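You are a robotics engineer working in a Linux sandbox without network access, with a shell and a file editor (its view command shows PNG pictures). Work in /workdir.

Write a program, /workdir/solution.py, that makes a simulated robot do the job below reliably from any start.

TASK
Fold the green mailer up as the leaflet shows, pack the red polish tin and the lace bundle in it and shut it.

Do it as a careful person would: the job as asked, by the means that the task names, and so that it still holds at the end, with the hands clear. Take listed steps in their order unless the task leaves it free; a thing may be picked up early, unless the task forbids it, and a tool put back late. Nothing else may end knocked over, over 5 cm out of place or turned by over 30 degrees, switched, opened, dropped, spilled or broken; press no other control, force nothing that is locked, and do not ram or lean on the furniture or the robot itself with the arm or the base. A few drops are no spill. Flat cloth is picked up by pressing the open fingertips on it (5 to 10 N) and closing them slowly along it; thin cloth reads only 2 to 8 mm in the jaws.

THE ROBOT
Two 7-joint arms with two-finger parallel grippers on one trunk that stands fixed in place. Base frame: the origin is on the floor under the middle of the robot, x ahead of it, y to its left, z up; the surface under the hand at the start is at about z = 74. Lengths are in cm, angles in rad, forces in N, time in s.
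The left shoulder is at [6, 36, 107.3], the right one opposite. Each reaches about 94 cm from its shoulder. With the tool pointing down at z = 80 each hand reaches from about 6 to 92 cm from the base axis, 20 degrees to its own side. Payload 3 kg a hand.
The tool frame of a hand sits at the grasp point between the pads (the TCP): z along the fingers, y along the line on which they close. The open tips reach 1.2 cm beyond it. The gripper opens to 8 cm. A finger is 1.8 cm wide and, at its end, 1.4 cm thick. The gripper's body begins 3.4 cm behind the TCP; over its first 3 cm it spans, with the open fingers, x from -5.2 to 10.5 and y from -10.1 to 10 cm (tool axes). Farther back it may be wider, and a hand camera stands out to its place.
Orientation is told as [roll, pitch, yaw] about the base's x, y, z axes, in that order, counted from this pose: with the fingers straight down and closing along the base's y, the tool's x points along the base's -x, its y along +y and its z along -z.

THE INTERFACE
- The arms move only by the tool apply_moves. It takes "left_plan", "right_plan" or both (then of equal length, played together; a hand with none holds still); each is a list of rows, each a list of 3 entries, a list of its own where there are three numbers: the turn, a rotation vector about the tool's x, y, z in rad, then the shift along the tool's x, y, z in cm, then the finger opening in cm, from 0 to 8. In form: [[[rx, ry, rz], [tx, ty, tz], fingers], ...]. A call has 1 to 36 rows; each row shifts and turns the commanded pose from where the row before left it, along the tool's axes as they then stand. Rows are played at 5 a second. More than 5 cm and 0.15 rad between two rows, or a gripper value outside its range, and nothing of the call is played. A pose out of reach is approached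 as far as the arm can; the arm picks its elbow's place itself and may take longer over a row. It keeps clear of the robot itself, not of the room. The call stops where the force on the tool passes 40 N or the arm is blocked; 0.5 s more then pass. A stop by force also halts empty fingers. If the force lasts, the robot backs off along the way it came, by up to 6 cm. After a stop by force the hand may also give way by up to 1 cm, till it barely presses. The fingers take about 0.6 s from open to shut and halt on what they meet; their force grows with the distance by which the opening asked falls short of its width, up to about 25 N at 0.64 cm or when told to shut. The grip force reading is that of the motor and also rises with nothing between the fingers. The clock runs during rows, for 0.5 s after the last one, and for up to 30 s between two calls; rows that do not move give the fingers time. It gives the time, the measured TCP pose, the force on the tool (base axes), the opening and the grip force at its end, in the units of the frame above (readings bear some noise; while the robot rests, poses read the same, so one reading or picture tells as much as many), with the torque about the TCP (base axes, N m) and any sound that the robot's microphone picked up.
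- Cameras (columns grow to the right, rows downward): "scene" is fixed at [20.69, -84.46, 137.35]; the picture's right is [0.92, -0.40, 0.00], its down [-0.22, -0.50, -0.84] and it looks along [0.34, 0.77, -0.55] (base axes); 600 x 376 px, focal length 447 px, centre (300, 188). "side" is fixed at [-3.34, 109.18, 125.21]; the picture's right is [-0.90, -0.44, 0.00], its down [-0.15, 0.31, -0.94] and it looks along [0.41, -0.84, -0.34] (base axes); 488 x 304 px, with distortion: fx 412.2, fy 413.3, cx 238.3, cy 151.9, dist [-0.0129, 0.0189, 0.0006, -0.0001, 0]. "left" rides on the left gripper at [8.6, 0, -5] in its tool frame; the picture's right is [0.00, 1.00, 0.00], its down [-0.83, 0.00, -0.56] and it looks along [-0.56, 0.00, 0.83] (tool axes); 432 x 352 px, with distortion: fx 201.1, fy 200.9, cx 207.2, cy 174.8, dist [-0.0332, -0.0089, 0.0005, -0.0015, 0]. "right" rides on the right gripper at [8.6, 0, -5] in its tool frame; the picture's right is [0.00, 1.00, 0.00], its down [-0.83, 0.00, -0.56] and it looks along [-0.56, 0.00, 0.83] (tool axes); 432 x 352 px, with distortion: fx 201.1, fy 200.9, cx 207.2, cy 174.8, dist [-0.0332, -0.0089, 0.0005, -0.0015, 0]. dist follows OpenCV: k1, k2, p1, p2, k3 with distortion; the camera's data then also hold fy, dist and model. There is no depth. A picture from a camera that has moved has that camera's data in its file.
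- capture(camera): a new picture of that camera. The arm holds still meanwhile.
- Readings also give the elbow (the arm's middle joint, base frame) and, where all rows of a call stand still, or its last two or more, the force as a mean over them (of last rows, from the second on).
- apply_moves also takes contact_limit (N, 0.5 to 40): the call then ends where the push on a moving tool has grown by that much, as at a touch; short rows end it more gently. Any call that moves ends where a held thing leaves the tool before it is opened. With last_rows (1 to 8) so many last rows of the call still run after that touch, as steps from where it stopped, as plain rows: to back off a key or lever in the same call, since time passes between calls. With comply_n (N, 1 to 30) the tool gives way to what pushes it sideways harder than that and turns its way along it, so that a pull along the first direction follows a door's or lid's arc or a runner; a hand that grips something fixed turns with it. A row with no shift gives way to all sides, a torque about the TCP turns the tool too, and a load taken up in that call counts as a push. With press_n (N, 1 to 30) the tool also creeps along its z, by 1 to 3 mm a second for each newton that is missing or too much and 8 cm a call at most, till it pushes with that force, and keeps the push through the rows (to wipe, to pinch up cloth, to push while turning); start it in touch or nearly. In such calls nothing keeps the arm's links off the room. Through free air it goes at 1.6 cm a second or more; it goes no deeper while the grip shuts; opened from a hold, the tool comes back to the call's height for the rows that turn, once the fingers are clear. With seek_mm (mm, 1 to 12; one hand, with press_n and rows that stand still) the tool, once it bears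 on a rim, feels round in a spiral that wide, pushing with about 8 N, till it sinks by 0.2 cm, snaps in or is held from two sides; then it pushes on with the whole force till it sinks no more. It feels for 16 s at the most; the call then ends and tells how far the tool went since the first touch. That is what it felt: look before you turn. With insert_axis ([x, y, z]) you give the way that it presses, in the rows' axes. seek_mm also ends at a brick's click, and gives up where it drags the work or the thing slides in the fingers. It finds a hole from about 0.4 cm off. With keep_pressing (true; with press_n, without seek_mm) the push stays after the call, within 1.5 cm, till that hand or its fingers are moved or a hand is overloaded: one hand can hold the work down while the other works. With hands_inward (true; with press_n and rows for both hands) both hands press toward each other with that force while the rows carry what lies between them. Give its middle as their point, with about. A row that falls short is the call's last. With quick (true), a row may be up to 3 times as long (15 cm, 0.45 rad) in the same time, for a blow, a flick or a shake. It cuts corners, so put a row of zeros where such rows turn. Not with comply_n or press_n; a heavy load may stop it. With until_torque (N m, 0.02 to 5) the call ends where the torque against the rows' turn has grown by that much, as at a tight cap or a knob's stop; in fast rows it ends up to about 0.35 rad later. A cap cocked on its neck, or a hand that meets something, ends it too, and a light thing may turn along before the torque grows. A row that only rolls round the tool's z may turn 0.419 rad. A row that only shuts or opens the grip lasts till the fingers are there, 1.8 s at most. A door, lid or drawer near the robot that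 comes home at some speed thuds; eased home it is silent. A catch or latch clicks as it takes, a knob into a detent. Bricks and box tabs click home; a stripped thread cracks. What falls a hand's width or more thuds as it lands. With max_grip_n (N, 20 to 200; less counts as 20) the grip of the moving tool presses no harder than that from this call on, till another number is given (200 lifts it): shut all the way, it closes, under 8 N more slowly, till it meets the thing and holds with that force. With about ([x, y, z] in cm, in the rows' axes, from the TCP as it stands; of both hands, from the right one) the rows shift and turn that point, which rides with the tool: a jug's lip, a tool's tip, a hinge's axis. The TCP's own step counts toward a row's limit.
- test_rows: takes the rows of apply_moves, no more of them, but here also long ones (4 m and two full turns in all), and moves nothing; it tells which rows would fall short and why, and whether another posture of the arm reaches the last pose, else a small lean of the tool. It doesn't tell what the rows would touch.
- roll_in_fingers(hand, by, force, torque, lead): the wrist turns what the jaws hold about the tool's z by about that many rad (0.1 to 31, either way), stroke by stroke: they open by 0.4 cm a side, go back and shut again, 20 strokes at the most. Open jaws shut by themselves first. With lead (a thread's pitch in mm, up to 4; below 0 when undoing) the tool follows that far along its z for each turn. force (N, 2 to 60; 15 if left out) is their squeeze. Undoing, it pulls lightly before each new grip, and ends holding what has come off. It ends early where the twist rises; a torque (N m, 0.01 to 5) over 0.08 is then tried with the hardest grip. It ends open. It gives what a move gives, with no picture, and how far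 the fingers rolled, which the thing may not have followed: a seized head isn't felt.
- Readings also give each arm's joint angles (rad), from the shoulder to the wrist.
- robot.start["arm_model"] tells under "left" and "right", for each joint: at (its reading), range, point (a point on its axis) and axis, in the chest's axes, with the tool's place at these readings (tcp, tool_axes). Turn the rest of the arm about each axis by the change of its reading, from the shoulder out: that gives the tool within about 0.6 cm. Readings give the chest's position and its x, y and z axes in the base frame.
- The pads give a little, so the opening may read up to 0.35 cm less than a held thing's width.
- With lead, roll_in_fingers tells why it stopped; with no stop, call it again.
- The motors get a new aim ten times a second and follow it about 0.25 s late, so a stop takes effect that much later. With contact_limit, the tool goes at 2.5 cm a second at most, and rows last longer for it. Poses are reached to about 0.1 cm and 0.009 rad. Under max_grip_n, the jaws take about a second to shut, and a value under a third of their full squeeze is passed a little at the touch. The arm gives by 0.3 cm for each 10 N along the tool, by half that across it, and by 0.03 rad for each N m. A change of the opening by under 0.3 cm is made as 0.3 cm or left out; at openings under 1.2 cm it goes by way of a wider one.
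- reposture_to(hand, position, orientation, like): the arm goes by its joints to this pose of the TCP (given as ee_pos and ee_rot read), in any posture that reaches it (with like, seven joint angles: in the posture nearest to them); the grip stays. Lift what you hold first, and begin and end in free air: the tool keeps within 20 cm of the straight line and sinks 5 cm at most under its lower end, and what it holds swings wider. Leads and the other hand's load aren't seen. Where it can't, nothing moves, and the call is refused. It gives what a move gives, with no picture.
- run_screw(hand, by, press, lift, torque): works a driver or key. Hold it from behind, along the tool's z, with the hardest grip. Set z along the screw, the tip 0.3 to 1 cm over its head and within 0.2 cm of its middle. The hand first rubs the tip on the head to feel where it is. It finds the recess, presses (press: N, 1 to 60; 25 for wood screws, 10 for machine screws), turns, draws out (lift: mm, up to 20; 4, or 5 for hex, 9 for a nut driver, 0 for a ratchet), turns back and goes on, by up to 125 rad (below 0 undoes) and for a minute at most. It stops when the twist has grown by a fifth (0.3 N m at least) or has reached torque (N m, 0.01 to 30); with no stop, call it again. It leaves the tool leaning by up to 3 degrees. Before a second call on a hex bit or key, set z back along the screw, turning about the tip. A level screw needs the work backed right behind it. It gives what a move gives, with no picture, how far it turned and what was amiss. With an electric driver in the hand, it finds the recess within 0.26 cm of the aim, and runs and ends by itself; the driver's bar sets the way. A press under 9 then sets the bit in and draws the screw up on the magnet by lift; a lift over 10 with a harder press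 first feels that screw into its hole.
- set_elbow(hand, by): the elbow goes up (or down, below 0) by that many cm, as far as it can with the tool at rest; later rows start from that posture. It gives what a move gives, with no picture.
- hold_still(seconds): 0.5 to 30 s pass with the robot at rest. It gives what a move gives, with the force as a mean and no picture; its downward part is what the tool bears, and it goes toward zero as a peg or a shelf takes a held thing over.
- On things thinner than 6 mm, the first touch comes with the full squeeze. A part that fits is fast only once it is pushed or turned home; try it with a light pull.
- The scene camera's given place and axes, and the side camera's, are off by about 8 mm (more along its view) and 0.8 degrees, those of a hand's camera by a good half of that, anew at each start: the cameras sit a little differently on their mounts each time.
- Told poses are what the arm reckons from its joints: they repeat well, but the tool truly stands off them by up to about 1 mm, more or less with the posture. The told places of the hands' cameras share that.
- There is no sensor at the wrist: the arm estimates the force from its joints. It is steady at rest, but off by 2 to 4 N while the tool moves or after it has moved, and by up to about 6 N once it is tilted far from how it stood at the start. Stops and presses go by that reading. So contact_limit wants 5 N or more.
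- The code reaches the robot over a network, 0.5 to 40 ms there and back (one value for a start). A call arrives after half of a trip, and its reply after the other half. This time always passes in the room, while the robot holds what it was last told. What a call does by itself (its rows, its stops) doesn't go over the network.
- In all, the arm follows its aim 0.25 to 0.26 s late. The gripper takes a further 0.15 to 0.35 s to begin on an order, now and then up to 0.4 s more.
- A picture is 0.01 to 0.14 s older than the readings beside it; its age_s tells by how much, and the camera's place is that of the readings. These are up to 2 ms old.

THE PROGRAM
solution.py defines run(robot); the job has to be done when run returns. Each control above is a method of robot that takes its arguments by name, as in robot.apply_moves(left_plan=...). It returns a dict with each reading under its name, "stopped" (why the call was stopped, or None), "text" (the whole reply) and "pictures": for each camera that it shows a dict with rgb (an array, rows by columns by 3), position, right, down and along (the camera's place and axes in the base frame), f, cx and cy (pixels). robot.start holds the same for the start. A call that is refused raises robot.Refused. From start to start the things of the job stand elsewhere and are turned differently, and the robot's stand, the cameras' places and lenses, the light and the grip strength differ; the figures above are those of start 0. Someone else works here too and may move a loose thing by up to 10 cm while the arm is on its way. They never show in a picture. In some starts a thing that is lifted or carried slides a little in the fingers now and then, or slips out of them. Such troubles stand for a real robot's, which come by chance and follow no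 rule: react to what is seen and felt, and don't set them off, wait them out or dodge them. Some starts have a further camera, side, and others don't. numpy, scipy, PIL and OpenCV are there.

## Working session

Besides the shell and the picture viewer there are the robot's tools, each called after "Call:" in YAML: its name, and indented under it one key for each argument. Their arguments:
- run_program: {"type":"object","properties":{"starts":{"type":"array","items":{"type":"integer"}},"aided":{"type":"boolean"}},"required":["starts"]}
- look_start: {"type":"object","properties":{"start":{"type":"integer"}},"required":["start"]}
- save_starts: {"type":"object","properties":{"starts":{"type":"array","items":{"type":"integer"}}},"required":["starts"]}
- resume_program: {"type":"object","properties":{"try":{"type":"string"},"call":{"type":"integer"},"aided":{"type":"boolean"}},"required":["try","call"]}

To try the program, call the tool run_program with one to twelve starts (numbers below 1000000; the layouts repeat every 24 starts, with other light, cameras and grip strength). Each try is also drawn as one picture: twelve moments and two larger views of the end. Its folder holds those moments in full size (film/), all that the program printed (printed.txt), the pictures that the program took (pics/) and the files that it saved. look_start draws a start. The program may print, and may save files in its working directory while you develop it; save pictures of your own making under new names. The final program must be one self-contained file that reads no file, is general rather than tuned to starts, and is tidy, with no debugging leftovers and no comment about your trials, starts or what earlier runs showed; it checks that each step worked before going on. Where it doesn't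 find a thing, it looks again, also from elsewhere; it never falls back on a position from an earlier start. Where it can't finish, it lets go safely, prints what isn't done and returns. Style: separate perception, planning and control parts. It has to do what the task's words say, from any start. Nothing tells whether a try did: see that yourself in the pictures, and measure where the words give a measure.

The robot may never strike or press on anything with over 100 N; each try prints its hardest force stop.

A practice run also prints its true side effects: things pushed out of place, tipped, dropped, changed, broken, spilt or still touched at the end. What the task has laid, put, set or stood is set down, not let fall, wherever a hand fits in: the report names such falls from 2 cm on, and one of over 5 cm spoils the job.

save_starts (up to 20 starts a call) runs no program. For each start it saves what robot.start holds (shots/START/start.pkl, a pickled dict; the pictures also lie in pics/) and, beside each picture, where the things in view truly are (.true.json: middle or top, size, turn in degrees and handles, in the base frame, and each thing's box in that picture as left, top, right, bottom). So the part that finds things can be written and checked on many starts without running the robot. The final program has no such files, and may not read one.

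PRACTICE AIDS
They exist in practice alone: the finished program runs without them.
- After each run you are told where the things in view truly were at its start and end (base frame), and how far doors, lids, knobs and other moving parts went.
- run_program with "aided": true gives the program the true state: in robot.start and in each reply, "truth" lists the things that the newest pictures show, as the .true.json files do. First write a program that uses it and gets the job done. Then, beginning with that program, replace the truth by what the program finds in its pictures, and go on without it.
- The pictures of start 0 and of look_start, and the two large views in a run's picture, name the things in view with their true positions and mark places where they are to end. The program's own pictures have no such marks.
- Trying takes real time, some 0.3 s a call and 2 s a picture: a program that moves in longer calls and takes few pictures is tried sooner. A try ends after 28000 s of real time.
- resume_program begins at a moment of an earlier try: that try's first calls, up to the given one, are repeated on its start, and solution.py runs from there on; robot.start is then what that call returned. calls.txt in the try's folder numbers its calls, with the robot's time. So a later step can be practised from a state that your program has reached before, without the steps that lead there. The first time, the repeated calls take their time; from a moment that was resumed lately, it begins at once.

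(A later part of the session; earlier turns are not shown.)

View /workdir/tmp/a.png

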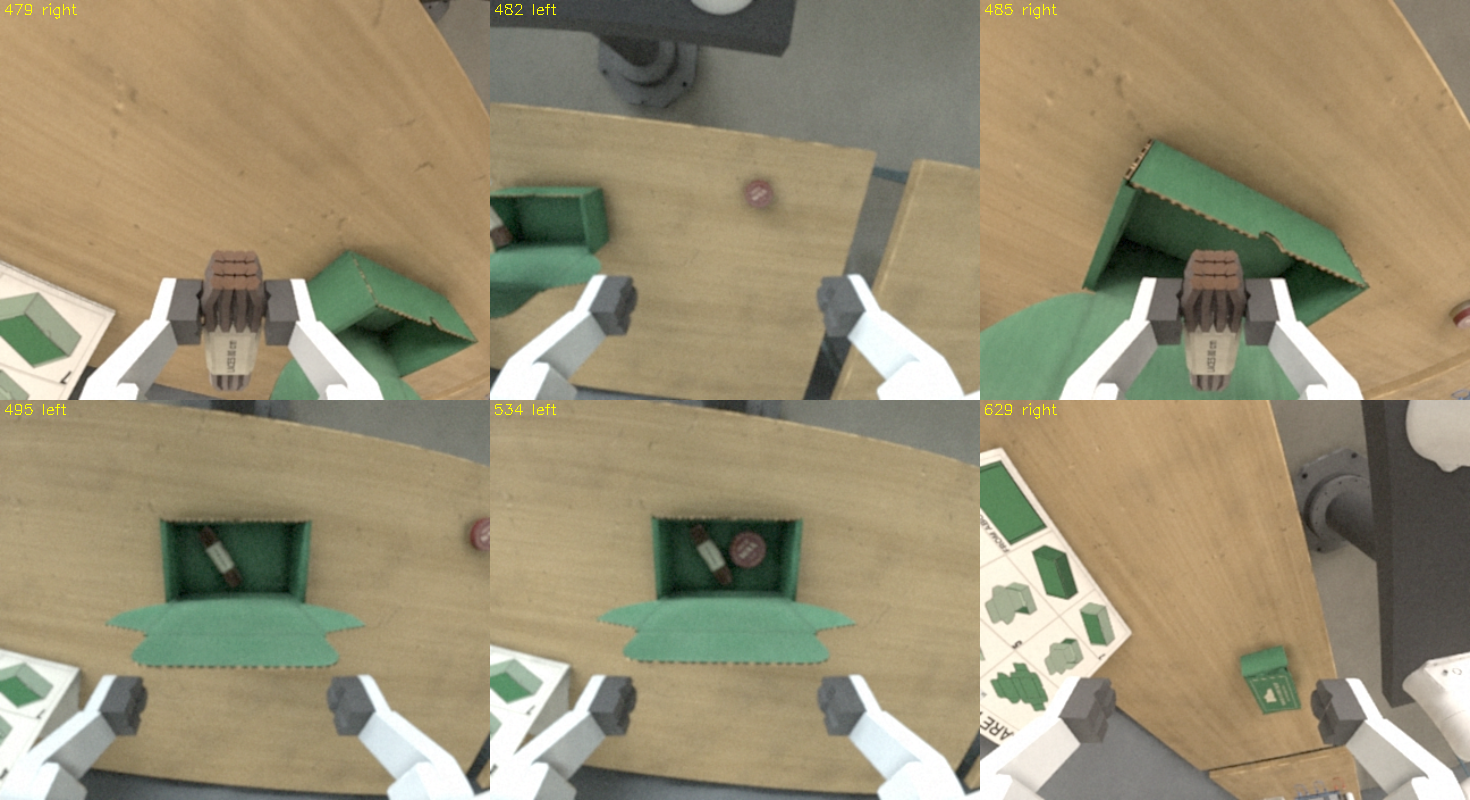

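```bash
cd /workdir && wc -l src/* && cat src/h_job*
```

```text
   201 src/a_base.py
    57 src/b_model.py
    28 src/c_site.py
   320 src/c_zeyes.py
   111 src/d_arm.py
   275 src/e_fold.py
   300 src/f_place.py
   143 src/g_hands.py
   623 src/h_job.py
  2058 total
# =============================================================================== control: the job

class Job:
    """The steps of the job. Each takes hold as it needs to, so that it can be tried again."""

    TRIES = 4

    def __init__(self, robot):
        self.hands = Hands(robot)
        self.eyes = Eyes(robot)
        self.planner, self.places = None, {}
        self.holding = {LEFT: None, RIGHT: None}
        self.handle_ways = []
        self.packed, self.trail = [], []

    @property
    def box(self):
        return self.eyes.box

    def angle(self, name):
        return self.eyes.angles[name]

    def steps(self):
        """(what it achieves, how to do it, whether it is done)"""
        steps = [
            ("find the things", self.survey, lambda: self.planner),
            ("break the back crease", self.stroke_back_wall, lambda: self.angle(BACK) > 15),
            ("raise the front wall", self.raise_front_wall, lambda: self.angle(FRONT) > 35),
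            ("raise the back wall", self.raise_back_wall, lambda: self.angle(BACK) > 78)]
        for side in (1, -1):
            steps += [(f"fold the {HAND_ON[side]} ears in", lambda s=side: self.fold_ears(s),
                       lambda s=side: min(self.angle(FRONT_EAR[s]), self.angle(BACK_EAR[s])) > 60),
                      (f"lock the {HAND_ON[side]} wall", lambda s=side: self.fold_side(s),
                       lambda s=side: self.angle(OUTER[s]) > 83)]
        steps += [(f"pack the {name}", lambda n=name: self.pack(n), lambda n=name: n in self.packed)
                  for name in (LACE, TIN)]
        steps += [("fold the tuck flap", self.fold_flap, lambda: self.angle(FLAP) > 35)]
        steps += [(f"fold the {HAND_ON[side]} wing", lambda s=side: self.fold_wing(s),
                   lambda s=side: self.angle(WING[s]) > 86) for side in (1, -1)]
        return steps + [("shut the lid", self.shut_lid, lambda: self.angle(TOP) > 85)]

    def run(self):
        steps = self.steps()
        for i, (goal, action, done) in enumerate(steps):
            if not self.achieve(goal, action, done):
                print("Not done:", ", ".join(step[0] for step in steps[i:]))
                break
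        else:
            print("The mailer is folded, packed and shut.")
        self.let_go()

    def achieve(self, goal, action, done):
        for _ in range(self.TRIES):
            try:
                action()
                if done():
                    return True
                print(f"Trying to {goal}: it did not hold.")
            except Failure as failure:
                print(f"Trying to {goal}: {failure}.")
                self.let_go()
        return False

    # ------------------------------------------------------------------------- looking and holding

    def shoot(self, hand):
        return self.eyes.shoot(hand, self.hands.opening(hand))

    def view(self, hand, pose):
        self.hands.fly(hand, [pose])
        self.hands.move(hand, pose, 4.5)
        return self.shoot(hand)

    def views(self, hand, poses):
        """Pictures from those of some poses that the hand can get to."""
        for pose in poses:
            try:
                yield self.view(hand, pose)
            except Failure:
                self.hands.park(hand)

    def measure(self, *doubtful):
        pictures = [self.shoot(hand) for hand in OTHER]
        self.eyes.track(pictures, doubtful)
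        return pictures

    def look(self, hand, *doubtful, pose=None):
        """Measures the mailer with a free hand at a pose, or at its usual place of view."""
        self.hands.fly(hand, [pose or viewing(self.box, hand, 6.0 * (self.angle(BACK) < 60))])
        return self.measure(*doubtful)

    def survey(self):
        eyes, close = self.eyes, []
        self.let_go()
        wide = [picture for hand in OTHER for picture in self.views(hand, overviews(hand)[1::-1])]
        eyes.find_site(wide)
        eyes.find_mailer(wide)
        planner = Planner(self.hands.arm, eyes.site)
        for hand in OTHER:
            self.hands.park(OTHER[hand])
            poses = [pose for pose in calibration_views(self.box, hand) if planner.ease([(hand, [pose])]) > 0.1]
            close += itertools.islice(self.views(hand, poses), 5)
        require(eyes.calibrate(close + wide), "the views of the blank do not agree")
        eyes.find_site(wide)
        for name in (TIN, LACE):
            if not eyes.find(name, wide + close):
                self.search(name)
        planner, place, self.places = Planner(self.hands.arm, eyes.site), self.box, {}
        for stage in STAGES:
            place = self.places[stage] = planner.place(stage, place)
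        self.planner = planner

    def release(self, hand):
        """Opens a hand a little, draws it back and parks it."""
        if self.holding[hand] in WIDTH:
            self.put_back(hand)
        hands, least = self.hands, 6.0 if self.holding[hand] in ("blank", "handle") else 3.0
        self.holding[hand] = None
        if hands.aim[hand].hull()[:, 2].min() < OVERHEAD - 3.0:
            pose = hands.aim[hand].opened(np.clip(hands.opening(hand) + 0.7, least, 8.0))
            hands.play(hand, [pose] * 3 + [pose.backed(4.5)], 1.0)
        hands.park(hand)

    def let_go(self):
        for hand in sorted(OTHER, key=lambda hand: self.holding[hand] is not None):
            self.release(hand)

    def take(self, hand, grip, what, further, opening=4.0):
        """Comes astride a standing panel along the fingers and pinches it, in a posture that suits a further path."""
        hands, (ready, astride) = self.hands, approach(grip, opening)
        hands.fly(hand, [ready, astride], further)
        hands.move(hand, ready)
        hands.move(hand, astride, 1.0)
        hands.pinch(hand, grip, what)

    def bear_on(self, hand, pose, newtons):
        """Holds the flat blank down with the finger tips."""
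        self.hands.move(hand, pose.raised(0.8), 1.0)
        self.hands.tare(hand)
        self.hands.move(hand, pose, 0.2)
        self.hands.press(hand, newtons)
        self.holding[hand] = "base"

    def drag(self, hand, frames):
        """Slides the mailer through some frames by what the hand holds of it."""
        box, grip = self.box, self.hands.aim[hand]
        if frames and box.distance(frames[-1], 25.0) > 1.5:
            self.hands.park(OTHER[hand])
            path = [box.carried(grip.raised(0.4), frame) for frame in [box] + frames]
            self.hands.move(hand, path + [box.carried(grip, frames[-1])], 1.5, 4.0)
            self.eyes.box = frames[-1]
            self.hands.check_hold(hand, "mailer")

    def drag_to(self, hand, stage):
        self.drag(hand, self.planner.route(self.box, self.places[stage], self.eyes.angles))

    # --------------------------------------------------------------------------- front and back walls

    def hold_handle(self, stage):
        """Has the right hand hold the blank by its right inner wall, at the place for a stage."""
        for _ in range(7):
            if self.holding[RIGHT] == "handle":
                return self.drag_to(RIGHT, stage)
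            self.let_go()
            self.look(LEFT if self.box.origin[1] > 0 else RIGHT, INNER[1], INNER[-1])
            way, route = self.planner.next_haul(self.box, self.places[stage], self.eyes.angles, self.handle_ways)
            self.make_room(stage, route, way)
            self.handle_ways.append(way)
            last = way[:3] == HOLDS[0] and route[-1].distance(self.places[stage]) < 0.1
            further = [HandleFold(frame, *way[1:]).grip for frame in route]
            self.take_handle(further + last * front_work(self.places["front"])[0][1], *way)
            self.handle_ways.remove(way)
            self.drag(way[0], route)
            if last:
                self.holding[RIGHT] = "handle"
        raise Failure("the blank did not get to its place")

    def take_handle(self, further, hand, side, *cameras):
        hands, holder = self.hands, OTHER[hand]
        fold = HandleFold(self.box, side, *cameras)
        hands.park(hand)
        hands.fly(holder, [fold.holder], afresh=True)
        hands.fly(hand, [fold.start, fold.grip], further)
        hands.move(hand, fold.start.raised(12.0))
        for _ in range(3):
            hands.move(holder, fold.holder.raised(2.5))
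            seen = self.box
            self.measure()
            require(self.box.distance(seen) < 3.0, "the blank has been moved")
            fold = HandleFold(self.box, side, *cameras)
            if self.box.distance(seen) < 0.5:
                break
        self.bear_on(holder, fold.holder, 14.0)
        self.measure()
        fold = HandleFold(self.box, side, *cameras)
        if panel_faces(self.eyes.angles)[INNER[side]][1, :, 2].max() < 1.3:
            self.lift_edge(hand, fold)
        else:
            hands.move(hand, fold.hook[0])
            hands.move(hand, fold.hook[1:], 0.6)
        hands.move(hand, fold.close, 0.7)
        hands.press(holder, 7.0)
        hands.pinch(hand, fold.grip, INNER[side])
        self.holding[hand] = "blank"
        self.eyes.expect({OUTER[side]: 5, RIDGE[side]: 18, INNER[side]: 30})
        hands.move(holder, hands.aim[holder].backed(5.0))
        self.release(holder)

    def lift_edge(self, hand, fold):
        """The first stroke finds the edge and leaves it ajar; the second gets the pad under it."""
        hands = self.hands
        hands.move(hand, fold.start, 1.5)
        hands.tare(hand)
        hands.move(hand, [fold.at(0.9, 0.3), fold.at(0.9, -0.28), fold.at(0.9, -0.28)], 0.15)
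        table = fold.cut.felt(hands.measured(hand), 8.0)[1]
        for floor, push in ((table - 0.08, 0.4), (table - 0.18, 0.5), (table - 0.22, 0.9)):
            hands.move(hand, [fold.at(0.9, floor), fold.at(-push, floor)], 0.2)
            hands.move(hand, [fold.at(-push - 0.05, 0.6), fold.at(-push - 0.2, 1.5)], 0.4)
            edge = fold.cut.felt(hands.measured(hand), 8.0)[0] - fold.EDGE
            caught = edge > -push - 0.08 or abs(self.box.rot[:, 1] @ hands.force(hand)) > 3.0
            hands.move(hand, [fold.at(edge + 0.8 if caught else 0.9, up) for up in (1.5, floor)], 0.5)
            if caught:
                break
        hands.press(OTHER[hand], 20.0)
        hands.move(hand, fold.at(edge - 0.18, floor), 0.2)
        hands.move(hand, [pose.shifted(edge * fold.cut.box.rot @ fold.cut.out) for pose in fold.rise], 0.5)

    def stroke_back_wall(self):
        """Tilts the blank so that a pad gets under the tuck flap, and swings lid and back wall up once."""
        hands = self.hands
        self.hold_handle("stroke")
        self.look(LEFT)
        fold, grip = BackFold(self.box), hands.aim[RIGHT]
        hands.fly(LEFT, [fold.start] + fold.stroke)
        hands.move(LEFT, [fold.start.raised(3.0), fold.start], 2.5)
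        hands.tare(RIGHT)
        hands.move(RIGHT, fold.tilt(grip), 0.7, 2.0)
        hands.move(LEFT, fold.stroke[0], 0.7)
        hands.move(RIGHT, grip, 0.4, 1.5)
        hands.press(RIGHT, 15.0, 2.0)
        hands.move(LEFT, fold.stroke[1:], 1.5)
        hands.move(LEFT, fold.unhook, 2.0)
        hands.move(RIGHT, grip)
        hands.bearing[RIGHT] = 0.0
        self.eyes.expect({BACK: 33})
        self.look(LEFT, BACK)

    def raise_front_wall(self):
        hands = self.hands
        self.hold_handle("front")
        self.look(LEFT)
        fold, grip = FrontFold(self.box), hands.aim[RIGHT]
        hands.fly(LEFT, fold.path(), [FrontFold(self.places["back"]).at(60)])
        hands.move(RIGHT, [fold.tilt(grip, deg) for deg in range(6, fold.TILT + 1, 6)], 1.0, 3.0)
        try:
            hands.move(LEFT, fold.approach[0])
            hands.move(LEFT, fold.approach[1], 1.0)
            hands.pinch(LEFT, fold.catch, FRONT)
        except Failure:
            self.release(LEFT)
            hands.move(RIGHT, [fold.tilt(grip, deg) for deg in range(fold.TILT, -1, -6)], 1.0, 3.0)
            raise
        hands.move(RIGHT, fold.retreat(hands.aim[RIGHT]), 2.0)
        self.holding = {LEFT: FRONT, RIGHT: None}
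        hands.move(LEFT, fold.lower, 1.0)
        hands.move(LEFT, fold.fold + fold.fold[-2::-1] + [fold.at(60)])
        self.eyes.expect({FRONT: 57, OUTER[-1]: 2, RIDGE[-1]: 11, INNER[-1]: 23})
        self.drag_to(LEFT, "back")
        free = hands.aim[LEFT].opened(4.0)
        hands.move(LEFT, [free] * 3 + [free.backed(5.0)])
        self.holding[LEFT] = None
        self.look(LEFT, FRONT)

    def raise_back_wall(self):
        """Presses the back wall far over, so that it springs back to upright."""
        hands = self.hands
        self.look(LEFT, BACK)
        holder = BackFold(self.box).holder
        hands.fly(RIGHT, [holder])
        hands.move(RIGHT, holder.raised(5.0))
        self.bear_on(RIGHT, holder, 16.0)
        self.eyes.expect({OUTER[-1]: 0, RIDGE[-1]: 0, INNER[-1]: 0})
        self.measure()
        fold = BackFold(self.box)
        begin = self.angle(BACK) + 0.7 * self.angle(TOP) - 13.0
        path, swing, slide = fold.path(begin), fold.swing(begin), fold.slide()
        hands.fly(LEFT, path)
        hands.move(LEFT, path[0])
        hands.tare(LEFT)
        self.eyes.expect({BACK: 90})
        hands.move(LEFT, swing, 2.0)
        hands.move(LEFT, slide, 1.2)
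        for deg in (*range(144, 160, 5), *range(162, 185, 2)):
            if hands.play(LEFT, fold.push(fold.PRESS, deg), 0.25) or np.linalg.norm(hands.force(LEFT)) > 34.0:
                break
            if fold.angle_felt(hands.measured(LEFT)) > 160.0:
                break
        hands.move(LEFT, [fold.push(fold.PRESS, back) for back in range(deg - 8, 132, -8)] + slide[-1:], 0.7)
        hands.move(LEFT, slide[::-1] + [fold.push(fold.LEVER - 1.8, deg) for deg in range(126, 66, -6)]
                   + [fold.push(fold.LEVER + 3.0, 70)])
        hands.move(RIGHT, hands.aim[RIGHT].backed(8.0), 2.0)
        self.release(RIGHT)
        self.eyes.expect({BACK_EAR[1]: -25, BACK_EAR[-1]: -25, RIDGE[-1]: 6, INNER[-1]: 8})
        self.look(LEFT, BACK)

    # ------------------------------------------------------------------------------------ side walls

    def hold_front(self, hand, stage):
        """Has a hand hold the front wall upright, at the place for a stage."""
        hands = self.hands
        if self.holding[hand] != FRONT:
            self.let_go()
            self.look(hand, FRONT)
            if stage in HAND_ON:
                self.make_room(stage)
            deg = min(self.angle(FRONT), 90.0)
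            upright = [front_grip(self.box, hand, at) for at in np.linspace(deg, 90.0, 5)]
            self.take(hand, upright[0], FRONT, upright + [front_grip(self.places[stage], hand)])
            self.holding[hand] = FRONT
            hands.move(hand, upright)
            self.eyes.expect({FRONT: 90})
< truncated lines 333-336 >
...   hands, hand = self.hands, HAND_ON[side]
        self.hold_front(OTHER[hand], side)
        self.look(hand, FRONT_EAR[side], pose=ear_view(self.box, side))
        if self.angle(BACK_EAR[side]) < 40:
            self.sweep(hand, *back_ear_hook(self.box, side, self.angle(BACK_EAR[side])))
            self.eyes.expect({BACK_EAR[side]: 55})
        self.sweep(hand, *ear_sweep(self.box, side, False))
        self.sweep(hand, *ear_sweep(self.box, side, True))
        self.eyes.expect({FRONT_EAR[side]: 82, BACK_EAR[side]: 80})
        self.look(hand, BACK, FRONT_EAR[side], BACK_EAR[side], pose=ear_view(self.box, side))

    def sweep(self, hand, way_in, way_out):
        self.hands.fly(hand, way_in)
        self.hands.move(hand, way_in[0])
        self.hands.move(hand, way_in[1], 1.5)
        self.hands.move(hand, way_in[2:], 0.8)
        self.hands.move(hand, way_out, 1.2)

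    def right_back_wall(self, hand):
        """The side walls lock only with the back wall upright, and pass the lid only if it doesn't lean forward."""
        for harder in (0.0, 1.5, 3.0):
            lid, nudge = self.angle(BACK) + 0.5 * self.angle(TOP), lid_nudge(self.box, SIDE_OF[hand])
            astride = nudge(panel_faces(self.eyes.angles)[FLAP][..., 0].mean() + 4.0)
            if lid > 92.0 or self.angle(BACK) < 86.5 - harder:
                goal = nudge(15.2 + harder if lid > 92.0 else 5.0 - harder)
                self.hands.fly(hand, [astride, goal])
                self.hands.move(hand, [astride, goal, nudge(10.0)], 1.0)
                self.eyes.expect({BACK: 88})
                self.look(hand, BACK)

    def look_at_side(self, hand):
        """A side wall stays upright only when it is locked, and then hides its other parts."""
        side = SIDE_OF[hand]
        pictures = self.look(hand, OUTER[side])
        if self.angle(OUTER[side]) > 75.0:
            self.eyes.angles.update({crease[side]: 90.0 for crease in (RIDGE, INNER, FRONT_EAR, BACK_EAR)})
        else:
            if self.angle(RIDGE[side]) > 80.0:
                self.eyes.expect({RIDGE[side]: 18, INNER[side]: 75})
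            self.eyes.track(pictures, (OUTER[side], RIDGE[side], INNER[side]))

    def fold_side(self, side):
        hands, hand, holder = self.hands, HAND_ON[side], HAND_ON[-side]
        creases = OUTER[side], RIDGE[side], INNER[side]
        self.hold_front(holder, side)
        self.look_at_side(hand)
        self.right_back_wall(hand)
        fold = SideFold(self.box, side)
        wall, ridge, inner = (self.angle(crease) for crease in creases)
        if ridge + inner > 70.0:
            scoop = fold.scoop(wall)
            hands.fly(hand, scoop + fold.roll)
            hands.move(hand, scoop[0])
            hands.move(hand, scoop[1:], 0.7)
        else:
            if wall < 15.0:
                self.take_side(hand, fold)
            else:
                self.take(hand, fold.pinch(0.2, wall + ridge + inner, wall, ridge), INNER[side], fold.path())
            self.eyes.expect(dict(zip(creases, (22, 10, 35))))
            hands.move(hand, fold.lift(wall * (wall >= 15.0)), 1.5)
            hands.check_hold(hand, INNER[side])
            hands.move(hand, fold.bend + fold.straddle, 0.6)
        self.eyes.expect(dict(zip(creases, (30, 18, 75))))
        hands.move(hand, [pose for pose in fold.roll for _ in range(3)], 0.4)
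        self.lock_side(hand, fold.clamp)
        self.eyes.expect({name: 90 for name in (*creases, BACK)})
        self.look_at_side(hand)

    def take_side(self, hand, fold):
        """Tilts the box so that a pad gets under its flat side, pinches the inner wall and creases it."""
        hands, side, holder = self.hands, SIDE_OF[hand], OTHER[hand]
        grip = hands.aim[holder]
        hands.fly(hand, fold.path())
        hands.move(hand, [fold.hook[0].raised(3.0), fold.hook[0]], 2.5)
        pivot, tilt = (SIDE_EDGE, 8.0) if side > 0 else (BASE_Y + AXIS, 11.0)
        hands.move(holder, self.box.tilted(grip, 90 * side, -pivot, tilt), 1.0, 3.0)
        hands.move(hand, fold.hook[1], 1.0)
        hands.move(holder, grip, 1.0, 3.0)
        hands.move(hand, fold.close, 1.0)
        hands.pinch(hand, fold.grip, INNER[side])
        hands.move(hand, fold.crease, 1.0)

    def lock_side(self, hand, clamp):
        """Squeezes the rolled wall flat and presses it down with the palm until its tabs click."""
        hands = self.hands
        hands.clicked = False
        for _ in range(6):
            hands.move(hand, [clamp.opened(1.5)] + [clamp.opened(0.0)] * 6, 0.3)
            require(hands.opening(hand) > 2.5 * CARD, "the wall did not roll over")
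            hands.move(hand, [clamp] * 5)
            hands.tare(hand)
            hands.bear_down(hand, clamp, 30.0, until_click=True)
            if hands.clicked:
                break
            if clamp.p[2] - hands.measured(hand).p[2] < 0.25:       # the pads stuck before the palm got there
                clamp = clamp.opened(clamp.opening + 0.04)
            hands.play(hand, [hands.aim[hand].opened(2.0)] * 3)
            hands.move(hand, clamp.opened(2.0), 0.3)
        hands.play(hand, [hands.aim[hand].opened(3.0)] * 4)
        hands.bear_down(hand, clamp, 32.0)
        hands.move(hand, hands.aim[hand].raised(6.0), 1.0)

    # ------------------------------------------------------------------------------------ loose things

    def make_room(self, stage, route=(), way=None):
        """Sets the tin and the lace bundle aside if they lie in the way of a route, this stage or a later one."""
        stages = list(self.places)
        ahead = {later: self.places[later] for later in stages[stages.index(stage):-1]}
        busy = self.planner.busy_points([self.box, *route], ahead, self.eyes.angles, way)
        for name in (LACE, TIN):
            if np.linalg.norm(busy - self.eyes.things[name].origin[:2], axis=1).min() < RADIUS[name] + 2.5:
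                self.set_aside(name, busy, self.places["packing"])

    def obstacles(self, name):
        """Points of the mailer and of the other loose thing, which a hand must not meet as it takes a thing."""
        rings = [place.world([(*polar((0, 0), RADIUS[other], deg), 2.0) for deg in range(0, 360, 30)])
                 for other, place in self.eyes.things.items() if other != name and other not in self.packed]
        return np.vstack([footprint(self.box, self.eyes.angles, 8)] + rings)

    def set_aside(self, name, busy, box):
        """Moves a loose thing clear of some points, to where it can be packed into a box at this place."""
        things, obstacles = self.eyes.things, self.obstacles(name)
        spot = self.planner.parking(name, things[name], np.vstack([busy, obstacles[:, :2]]), box, obstacles)
        hand = self.pick(name, lambda hand, grip: parking_way(spot, grip), False)
        self.carry(hand, parking_way(spot, self.hands.aim[hand])[:-1])
        self.set_down(hand, self.hands.aim[hand].raised(0.1 - CARRIED), 1.5)
        things[name] = Frame(*spot[:2], things[name].heading)
        self.find(name, hand)
        self.hands.park(hand)

    def find(self, name, hand):
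        """Measures a loose thing with a hand's camera; if it isn't there, looks for it from several places."""
        if not self.eyes.find(name, [self.shoot(hand)]):
            self.search(name)

    def search(self, name):
        self.let_go()
        for hand in sorted(OTHER, key=lambda hand: (hand == LEFT) != (name == TIN)):
            self.hands.park(OTHER[hand])
            if any(self.eyes.find(name, [picture]) for picture in self.views(hand, overviews(hand))):
                return
        raise Failure(f"the {name} is nowhere to be seen")

    def pick(self, name, way, packing):
        """Grips a loose thing where it is seen at the last moment, with a hand that can take it along a way."""
        hands, things = self.hands, self.eyes.things
        for _ in range(5):
            place = things[name]
            _, hand, style = self.planner.transfer(name, place, way, packing, self.obstacles(name))
            require(hand, f"neither hand can move the {name}")
            grip = grasp(name, place, *style)
            hands.park(OTHER[hand])
            hands.fly(hand, [grip.raised(9.0), grip] + way(hand, grip))
            for height, step, leeway in ((9.0, 4.0, 2.5), (3.0, 2.0, 1.0), (3.0, 2.0, 0.5), (0.0, 0.5, 0.6)):
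                stopped = hands.play(hand, grip.raised(height), step, **({} if height else {"contact_limit": 10.0}))
                seen = not stopped and self.eyes.find(name, [self.shoot(hand)])
                if stopped or (height and not seen) or things[name].distance(place, 3.0) > leeway:
                    break
                place, grip = things[name], grasp(name, things[name], *style)
            else:
                hands.move(hand, [grip] + [grip.opened(0.0)] * 3, max_grip_n=20.0)
                self.holding[hand], self.trail = name, [hands.aim[hand]]
                if self.has_thing(hand):
                    return hand
                self.holding[hand] = None
                hands.set_fingers(hand, grip.opening, max_grip_n=200.0)
            hands.rise(hand)
            self.find(name, hand)
        raise Failure(f"the {name} could not be gripped")

    def has_thing(self, hand):
        return abs(self.hands.opening(hand) - WIDTH[self.holding[hand]]) < 0.8

    def carry(self, hand, path):
        for pose in path:
            why = self.hands.play(hand, pose.opened(0.0), 2.0, 6.0, despite_loss=False)
            require(self.has_thing(hand), f"the {self.holding[hand]} slipped out of the fingers")
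            require(not why, f"the {hand} hand was stopped: {why}")
            self.trail.append(self.hands.aim[hand])

    def set_down(self, hand, pose, leeway):
        """Lowers what the hand holds until it touches, and lets go if that is near enough to a pose."""
        hands, name = self.hands, self.holding[hand]
        hands.play(hand, pose.opened(0.0), 0.4, contact_limit=12.0)
        require(hands.aim[hand].p[2] - pose.p[2] < leeway, f"the {name} met something on its way down")
        free = hands.aim[hand].opened(WIDTH[name] + 0.7)
        hands.play(hand, [free] * 4 + [free.raised(8.0)], 1.0, max_grip_n=200.0)
        self.holding[hand] = None

    def put_back(self, hand):
        """Returns a loose thing along the way that it came."""
        if self.has_thing(hand):
            self.hands.play(hand, self.trail[:0:-1], 2.0, 6.0)
            self.set_down(hand, self.trail[0].raised(0.1), np.inf)
        self.hands.play(hand, [self.hands.aim[hand]], max_grip_n=200.0)

    def look_inside(self):
        """How many things lie in the box, and on which side of it."""
        self.let_go()
        picture = self.view(LEFT, inside_view(self.box))
        self.eyes.track([picture, self.shoot(RIGHT)])
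        return self.eyes.contents(picture)

    def get_at(self, name, way):
        """Sees to it that a hand can take a thing along a way: draws the box back from it, or moves it a little."""
        place = self.eyes.things[name]
        if self.planner.transfer(name, place, way, True, self.obstacles(name))[0] > 0.1:
            return
        if crowds(self.box, place.origin):
            self.places["packing"] = self.planner.place("packing", self.box, [place.origin])
            self.hold_front(LEFT if self.box.local(place.origin)[1] < 0.0 else RIGHT, "packing")
            self.look_inside()
        if self.planner.transfer(name, place, way, True, self.obstacles(name))[0] < 0.1:
            self.set_aside(name, surroundings(self.box)[:, :2], self.box)

    def pack(self, name):
        if self.holding[LEFT] == FRONT:
            self.drag_to(LEFT, "packing")
        count, taken = self.look_inside()
        if count <= len(self.packed):
            offset = OFFSET[name]

            def way(hand, grip):
                return packing_way(self.box, name, -taken or SIDE_OF[hand], grip, offset)

            self.get_at(name, way)
            hand = self.pick(name, way, True)
            grip = self.hands.aim[hand]
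            self.carry(hand, way(hand, grip)[:-3])
            here = self.hands.aim[hand]
            held = self.eyes.find(name, [self.shoot(hand)], here.p[2] - grip.p[2], remember=False)
            if held:
                offset = np.clip((here.p - held.origin) @ here.rot[:, 0], offset - 1.0, offset + 1.0)
            self.carry(hand, way(hand, grip)[-3:-2])
            self.measure()
            self.carry(hand, way(hand, grip)[-3:-1])
            self.set_down(hand, way(hand, grip)[-1], 0.7)
            count, _ = self.look_inside()
        if count > len(self.packed):
            self.packed.append(name)

    # --------------------------------------------------------------------------------------------- lid

    def hold_side(self, hand):
        if self.holding[hand] != "side":
            self.let_go()
            self.look(hand)
            self.take(hand, side_grip(self.box, hand), "side wall", [side_grip(self.places["closing"], hand)], 3.5)
            self.holding[hand] = "side"
        self.drag_to(hand, "closing")

    def fold_flap(self):
        hands = self.hands
        self.hold_side(RIGHT)
        self.look(LEFT, FLAP)
        begin = self.angle(FLAP)
        grip = flap_grip(self.box, self.angle(BACK) - 90.0 + self.angle(TOP), begin)
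        fold = [flap_grip(self.box, 0.0, deg) for deg in np.arange(108.0, begin, -8.0)[::-1]]
        self.take(LEFT, grip, FLAP, fold)
        self.eyes.expect({FLAP: 50})
        hands.move(LEFT, fold, 1.0, 8.0)
        hands.move(LEFT, fold[:-9:-1])
        free = hands.aim[LEFT].opened(4.0)
        hands.move(LEFT, [free] * 3 + [free.backed(9.0)])
        self.look(LEFT, FLAP)

    def fold_wing(self, side):
        hands, hand = self.hands, HAND_ON[side]
        self.hold_side(OTHER[hand])
        self.look(hand, WING[side])
        push, straddle, squeeze = wing_fold(self.box, side)
        hands.fly(hand, push + straddle + squeeze)
        hands.move(hand, push[0])
        self.eyes.expect({WING[side]: 95})
        hands.move(hand, push[1:] + straddle, 0.7)
        hands.move(hand, [pose for pose in squeeze for _ in range(3)], 0.5)
        hands.move(hand, squeeze[-2::-1] + straddle[-1:], 0.7)
        hands.move(hand, straddle[-1].backed(6.0))
        self.look(hand, WING[side])

    def shut_lid(self):
        hands = self.hands
        self.let_go()
        self.look(LEFT, TOP)
        steer, lower = lid_tuck(self.box, self.angle(BACK) - 90.0 + self.angle(TOP))
        hands.fly(LEFT, steer + lower)
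        hands.move(LEFT, steer[0])
        hands.tare(LEFT)
        self.eyes.expect({TOP: 90, FLAP: 90, WING[1]: 90, WING[-1]: 90})
        hands.move(LEFT, [pose for pose in steer[1:] for _ in range(2)], 0.6)
        hands.move(LEFT, lower, 0.4)
        hands.bear_down(LEFT, lower[-1], 18.0)
        hands.move(LEFT, hands.aim[LEFT].raised(1.5), 0.3)
        self.look(LEFT, TOP)


def run(robot):
    Job(robot).run()
```

```bash
cd /workdir && cat src/g_hands*
```

```text
# ============================================================================= control: hands

class Hands:
    """Moves the two hands through poses in the base frame."""

    STIFFNESS = 28.0    # N for each cm that a hand is sent into what it touches

    def __init__(self, robot):
        self.robot, self.state = robot, robot.start
        self.arm = {hand: Kinematics(robot.start, hand) for hand in OTHER}
        self.aim = {hand: self.measured(hand) for hand in OTHER}
        self.rest_force = {hand: np.zeros(3) for hand in OTHER}
        self.bearing = {hand: 0.0 for hand in OTHER}
        self.clicked = False

    def measured(self, hand):
        rot = Rotation.from_euler("xyz", self.state[hand + "_ee_rot"]).as_matrix() @ TOOL_DOWN
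        return Pose(self.state[hand + "_ee_pos"], rot, np.clip(self.opening(hand), 0.0, 8.0))

    def opening(self, hand):
        return self.state[hand + "_opening"]

    def joints(self, hand):
        return np.array(self.state[hand + "_joint angles"])

    def force(self, hand):
        return np.array(self.state[hand + "_ft_force"]) - self.rest_force[hand]

    def tare(self, hand):
        self.rest_force[hand] = np.array(self.state[hand + "_ft_force"])

    def row(self, hand, pose):
        here, self.aim[hand] = self.aim[hand], pose
        return [rotvec(here.rot.T @ pose.rot).tolist(), (here.rot.T @ (pose.p - here.p)).tolist(), pose.opening]

    def play(self, hand, path, step=3.0, turn=7.0, despite_loss=True, **options):
        """Plays a pose or a list of poses. Tells why it stopped early, if it did."""
        poses, other, jolts = dense(self.aim[hand], path if isinstance(path, list) else [path], step, turn), OTHER[hand], 0
        while poses:
            size = int(np.ceil(len(poses) / np.ceil(len(poses) / 36)))
            rows = [self.row(hand, pose) for pose in poses[:size]]
            self.state = self.robot.apply_moves(**{hand + "_plan": rows}, **options)
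            self.clicked |= "click" in self.state["text"]
            why = self.state["stopped"] or next((key for key in self.state if "out of reach" in key), None)
            if why:
                size = min(size, int(re.search(r"row (\d+)|$", why).group(1) or size))
                self.aim[hand] = self.measured(hand).opened(poses[size - 1].opening)
                if f"({other} hand)" in why:            # the work has slipped under the hand that holds it down
                    self.aim[other], jolts = self.measured(other).opened(self.aim[other].opening), jolts + 1
                    if jolts > 2 or not self.bearing[other]:
                        return why
                    self.press(other, 0.7 * self.bearing[other])
                elif not (despite_loss and "held thing left" in why):      # a panel may well spring off the pads
                    return why
                poses = poses[:size] + dense(self.aim[hand], poses[size - 1:], step, turn)
            poses = poses[size:]
        return None

    def move(self, hand, path, step=3.0, turn=7.0, **options):
        """Like play, but a stop is a failure."""
        why = self.play(hand, path, step, turn, **options)
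        require(not why, f"the {hand} hand was stopped: {why}")

    def set_fingers(self, hand, opening, **options):
        self.move(hand, [self.aim[hand].opened(opening)] * 4, **options)

    def pinch(self, hand, pose, what):
        """Shuts the fingers at this pose and checks that they hold card."""
        self.move(hand, [pose.opened(1.5)] * 3 + [pose] * 4, 1.0)
        self.check_hold(hand, what)

    def check_hold(self, hand, what):
        require(0.15 < self.opening(hand) < 1.25, f"the {hand} hand does not hold the {what}")

    def press(self, hand, newtons, travel=1.2):
        """Sends the hand down (or up) until it bears on the work with this force."""
        floor, self.bearing[hand] = self.aim[hand].p[2] - travel, newtons
        for _ in range(8):
            missing, room = newtons - self.force(hand)[2], self.aim[hand].p[2] - floor
            if abs(missing) < 2.5 or room < 0.05:
                break
            self.move(hand, self.aim[hand].raised(-min(room, np.clip(missing / self.STIFFNESS, -0.6, 0.6))), 0.15)

    def bear_down(self, hand, pose, newtons, until_click=False):
        """Presses straight down from a pose, steering against the arm's sideways give unless the work resists that."""
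        outward = toward(bearing(pose.p - self.arm[hand].shoulder))
        for _ in range(14):
            force, here, aim = self.force(hand), self.measured(hand), self.aim[hand]
            if force[2] > newtons - 2.0 or (until_click and self.clicked):
                break
            sink = min(0.18, (newtons - force[2]) / self.STIFFNESS + 0.03)
            relief = (force - np.clip(force, -5.0, 5.0)) / (2.0 * self.STIFFNESS)
            shift = (pose.p - here.p + relief) * (1, 1, 0) - (0, 0, sink) - 0.35 * sink * (force[2] > 3.0) * outward
            if self.play(hand, Pose(aim.p + shift, pose.rot @ here.rot.T @ aim.rot, aim.opening), 0.15):
                break

    def rise(self, hand):
        """Up until the whole hand is overhead, as far as the arm reaches."""
        self.bearing[hand] = 0.0
        for _ in range(3):
            if self.aim[hand].hull()[:, 2].min() > OVERHEAD - 0.3:
                break
            why = self.play(hand, self.arm[hand].way_up(self.aim[hand]), 4.5)
            if not why or self.aim[hand].hull()[:, 2].min() > TABLE + 20.0:
                break
            self.play(hand, self.arm[hand].eased(self.aim[hand]))

    def park(self, hand):
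        """Takes a hand up and out to its own side."""
        self.rise(hand)
        self.play(hand, self.arm[hand].parked(self.aim[hand]), 4.5)

    def fly(self, hand, path, further=None, afresh=False):
        """Goes overhead to over the start of a path, in a posture that suits it and, if possible, a further path.

        The arm keeps its posture if that will do, unless it is to take the best one afresh.
        """
        arm = self.arm[hand]
        if further and arm.posture_for(path + further)[0] > 0.0:
            path = path + further
        descent = arm.way_up(path[0])[::-1]
        self.rise(hand)
        way = [pose.over(OVERHEAD) for pose in dense(self.aim[hand], descent[:1], 8.0, 20.0)]
        direct, _ = arm.follow(self.joints(hand), way + dense(descent[0], descent + path, 8.0, 20.0))
        if direct < 0.45 or afresh:
            score, posture = arm.posture_for(path)
            require(max(score, direct) >= 0.0, f"the {hand} hand cannot reach its work")
            if score > (0.0 if afresh else direct + 0.1) or direct < 0.0:
                self.park(hand)
                self.reposture(hand, arm.parked(path[0]), posture)
                way = []
        self.move(hand, way + descent, 4.5, 8.0)

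    def reposture(self, hand, pose, posture):
        angles = Rotation.from_matrix(pose.rot @ TOOL_DOWN.T).as_euler("xyz")
        try:
            self.state = self.robot.reposture_to(hand=hand, position=pose.p.tolist(),
                                                 orientation=angles.tolist(), like=posture.tolist())
        except self.robot.Refused as refusal:
            raise Failure(f"the {hand} arm cannot change its posture: {refusal}") from None
        self.aim[hand] = self.measured(hand).opened(self.aim[hand].opening)
```

```bash
cd /workdir && cat src/f_place.py | sed -n 1,120p; grep -n "def packing_way" -A32 src/*.py; grep -n "def lid_tuck" -A30 src/*.py
```

```text
# =========================================================================== planning: places

def aimed(target, camera, tilt, distance):
    """A hand pose whose camera sees a point over the fingers; tilt makes it look more steeply down."""
    rot = lean(camera, -tilt) @ down(camera)
    return Pose(target - rot @ (CAMERA + distance * np.array([-sin(24), 0.0, cos(24)])), rot, 8.0)


def viewing(box, hand, ahead=0.0):
    """The pose from which a hand's camera usually overlooks the mailer."""
    camera = 180.0 - 65.0 * SIDE_OF[hand]
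    return Pose(box.world((ahead, 0.0, 0.0)) + 12.0 * toward(camera), down(camera), 8.0).over(OVERHEAD)


def ear_view(box, side):
    """From the side and well back, where an ear that is not folded in shows against the table."""
    return box.pose((3.0, 11.0 * side, 0.0), down(90 * side), 8.0).over(OVERHEAD)


def inside_view(box):
    return aimed(box.origin, box.heading + 180.0, 20.0, 38.0)


def overviews(hand):
    """Views over the table: first those that between the two hands show most of it."""
    return [aimed(np.array([x, y * SIDE_OF[hand], TABLE]), 180.0, 28.0, distance)
            for x, y, distance in ((48, 22, 50), (63, 20, 50), (45, 44, 42), (50, 0, 42), (62, 40, 42))]


def calibration_views(box, hand):
    """Views of the flat blank from several sides and distances."""
    return [aimed(box.world((5.0, 0.0, 0.0)), 180.0 - turn * SIDE_OF[hand], tilt, distance) for turn, tilt, distance in (
        (-10, 22, 42), (25, 15, 23), (55, 0, 34), (80, 10, 23), (115, 15, 38), (150, 25, 25), (-20, 10, 24))]


def approach(grip, opening=4.0):
    """The way along the fingers to astride a panel."""
    return [grip.opened(opening).backed(5.0), grip.opened(opening)]


def stroke_work(box):
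    """The paths (hand, poses) of a stage of the job, for a mailer at this place."""
    back, handle = BackFold(box), HandleFold(box, -1)
    return [(LEFT, [back.start] + back.stroke), (RIGHT, [handle.start, handle.grip]), (LEFT, [handle.holder])]


def front_work(box):
    front, grip = FrontFold(box), HandleFold(box, -1).grip
    return [(RIGHT, [grip] + front.retreat(front.tilt(grip, front.TILT))), (LEFT, front.path())]


def back_work(box):
    back = BackFold(box)
    return [(LEFT, back.path(18)), (RIGHT, [back.holder]),
            (RIGHT, approach(front_grip(box, RIGHT, 55)) + [front_grip(box, RIGHT)]), (LEFT, [FrontFold(box).at(60)])]


def side_work(box, side):
    hand, holder = HAND_ON[side], HAND_ON[-side]
    return [(hand, ear_sweep(box, side, True)[0]), (hand, SideFold(box, side).path()),
            (hand, back_ear_hook(box, side)[0]), (hand, ear_sweep(box, side, False)[0]),
            (hand, [ear_view(box, side)]), (holder, [front_grip(box, holder)]), (LEFT, approach(front_grip(box, LEFT)))]


def packing_work(box):
    grips = {(name, side): grasp(name, box.shifted(-9.0, 26.0 * side, 180), 0, OFFSET[name])
             for name, side in ((LACE, -1), (TIN, 1))}
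    return [(HAND_ON[side], packing_way(box, name, side, grip, OFFSET[name])) for (name, side), grip in grips.items()
            ] + [(LEFT, [inside_view(box)]), (RIGHT, approach(side_grip(box, RIGHT)))]


def closing_work(box):
    return [(LEFT, sum(lid_tuck(box), [])),
            (LEFT, approach(flap_grip(box, 0, 0)) + [flap_grip(box, 0, deg) for deg in (55, 110)])
            ] + [(hand, path) for hand, side in SIDE_OF.items()
                 for path in (approach(side_grip(box, hand)), sum(wing_fold(box, side), []))]


# holds on the flat blank: hand, side and the heading of the hand's camera. The stages begin with the first.
HOLDS = list(itertools.product((RIGHT, LEFT), (-1, 1), (180, 0)))

# stage: its work, the place that suits the arms best, and the angles that the mailer has by then
STANDING = {FRONT: 90, BACK: 90, BACK_EAR[1]: -30, BACK_EAR[-1]: -30}
HALF_DONE = {**STANDING, OUTER[1]: 90, RIDGE[1]: 90, INNER[1]: 90, FRONT_EAR[1]: 90, BACK_EAR[1]: 90}
OPEN_BOX = {**HALF_DONE, OUTER[-1]: 90, RIDGE[-1]: 90, INNER[-1]: 90, FRONT_EAR[-1]: 90, BACK_EAR[-1]: 90}
STAGES = {
    "stroke": (stroke_work, Frame(45, 7, 32), {}),
    "front": (front_work, Frame(45, 7, 32), {}),
    "back": (back_work, Frame(45, 7, 32), {}),
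    1: (lambda box: side_work(box, 1), Frame(53, 8, 2), STANDING),
    -1: (lambda box: side_work(box, -1), Frame(53, 8, 2), HALF_DONE),
    "packing": (packing_work, Frame(53, 8, 2), OPEN_BOX),
    "closing": (closing_work, Frame(53, 8, 2), OPEN_BOX)}


def footprint(box, angles, count=3):
    """So many points along each edge of the mailer's panels."""
    corners = [faces[1] for faces in panel_faces(angles).values()]
    return box.world(np.vstack([c + i / count * (np.roll(c, 1, 0) - c) for c in corners for i in range(count)]))


def surroundings(box):
    """Points of the table around the folded box, where a hand has no room to pick a thing up."""
    return box.world([(x, y, 0.0) for x in range(-12, 21, 4) for y in range(-20, 21, 4)])


def crowds(box, point):
    return np.linalg.norm(surroundings(box) - point, axis=1).min() < 3.0


def grasp(name, place, turn, offset, tilt=0.0):
    """The open fingers astride a loose thing, offset along it toward the camera and leaning away from that."""
    return place.pose(offset * toward(turn) + (0.0, 0.0, 0.55 + sin(tilt)), lean(turn, -tilt) @ down(turn),
                      8.0 if name == TIN else 6.0)


def parking_way(spot, grip):
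    """Toward the robot first, which is away from the leaflet."""
    x, y, _ = spot - grip.p
    return [grip.shifted(shift) for shift in ((0, 0, CARRIED), (min(x + 5.0, 0.0), 0, CARRIED), (x, y, CARRIED), (x, y, 0))]
src/f_place.py:123:def packing_way(box, name, side, grip, offset):
src/f_place.py-124-    """Low round the lid's wing, over the rim from the front, and down into one half of the box.
src/f_place.py-125-
src/f_place.py-126-    The hand's body has to stay over the rim and off the lid; so the lace bundle goes in aslant, held near its end.
src/f_place.py-127-    It clears the rim even if its free end droops.
src/f_place.py-128-    """
src/f_place.py-129-    slot = box.shifted(-1.2, 3.4 * side, 180) if name == TIN else box.shifted(0.25, 3.2 * side, 180 - 29 * side)
src/f_place.py-130-    put = grasp(name, slot, 0.0, offset).raised(1.65)
src/f_place.py-131-    x, y, z = box.local(grip.raised(CARRIED).p)
src/f_place.py-132-    if abs(y) > 14.0:
src/f_place.py-133-        low = [Pose(box.world((x, np.sign(y) * max(abs(y), 26.0), z)), grip.rot, 0.0)] * int(x > -9.0) + [
src/f_place.py-134-            Pose(box.world((-9.0, np.sign(y) * 26.0, z)), put.rot, 0.0)]
src/f_place.py-135-    else:
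src/f_place.py-136-        low = [Pose(box.world((min(x, -19.0), y, z)), put.rot, 0.0)]
src/f_place.py-137-    return [grip.raised(CARRIED)] + low + [
src/f_place.py-138-        low[-1].raised(11.5 - CARRIED), put.raised(9.5).shifted(box.rot @ (-4.0, 0.0, 0.0)), put.raised(5.6), put]
src/f_place.py-139-
src/f_place.py-140-
src/f_place.py-141-class Planner:
src/f_place.py-142-    """Chooses where on the table the work is done, so that the arms reach it and keep off the leaflet."""
src/f_place.py-143-
src/f_place.py-144-    GOOD = 0.25     # ease of the arms at which the search ends
src/f_place.py-145-
src/f_place.py-146-    def __init__(self, arms, site):
src/f_place.py-147-        self.arms, self.site = arms, site
src/f_place.py-148-
src/f_place.py-149-    def ease(self, work, needed=0.0):
src/f_place.py-150-        """The worst ease of the arms over some work, less near the leaflet; below 0 where it cannot be done."""
src/f_place.py-151-        paths = [self.arms[hand].way_up(path[0])[::-1] + path for hand, path in work]
src/f_place.py-152-        hulls = [pose.hull() for path in paths for pose in dense(path[0], path, 5.0, 20.0)]
src/f_place.py-153-        worst = 0.125 * (self.site.leaflet_gap(np.vstack(hulls)) - 1.0)
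src/f_place.py-154-        for hand, path in work:
src/f_place.py-155-            if worst < needed:
src/e_fold.py:259:def lid_tuck(box, begin=0.0):
src/e_fold.py-260-    """One finger steers the flap behind the front wall while the other brings the lid down from an angle."""
src/e_fold.py-261-    cut = Section(box, (BASE_X, 0.0, RIM), (1, 0, 0), (0, 0, 1), (0, 1, 0))
src/e_fold.py-262-
src/e_fold.py-263-    def pads(lid, flap, on_flap, on_lid, gap):
src/e_fold.py-264-        lid = max(lid, min(begin, 54.0))
src/e_fold.py-265-        return cut.span(skin(on_flap, lid + flap, polar((0, 0), LID, 90 + lid)), skin(LID - on_lid, lid, gap=gap))
src/e_fold.py-266-
src/e_fold.py-267-    steer = [pads(*row) for row in (
src/e_fold.py-268-        (0, 45, 4.0, -0.3, 1.0), (0, 56, 4.0, 0.0, 1.0), (8, 70, 4.1, 1.4, 0.7), (16, 82, 4.2, 3.2, 0.4),
src/e_fold.py-269-        (26, 91, 4.2, 5.2, 0.2), (38, 101, 4.2, 6.5, 0.0), (47, 111, 4.2, 6.5, 0.0), (55, 120, 4.2, 6.5, 0.0),
src/e_fold.py-270-        (62, 119, 4.0, 6.5, 0.0), (68, 112, 3.6, 6.5, 0.0), (72, 106, 2.95, 6.5, 0.0), (76, 101, 2.2, 6.5, 0.0))]
src/e_fold.py-271-    lower = [cut.far(skin(4.5, 76), -7, opening) for opening in (7.3, 8.0, 8.0)
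src/e_fold.py-272-             ] + [cut.far(skin(4.5, lid), roll) for lid, roll in ((79, -4), (83, -2), (87, 0), (90, 0))]
src/e_fold.py-273-    return [steer[0].backed(4.0)] + steer, lower
src/e_fold.py-274-
src/e_fold.py-275-
```

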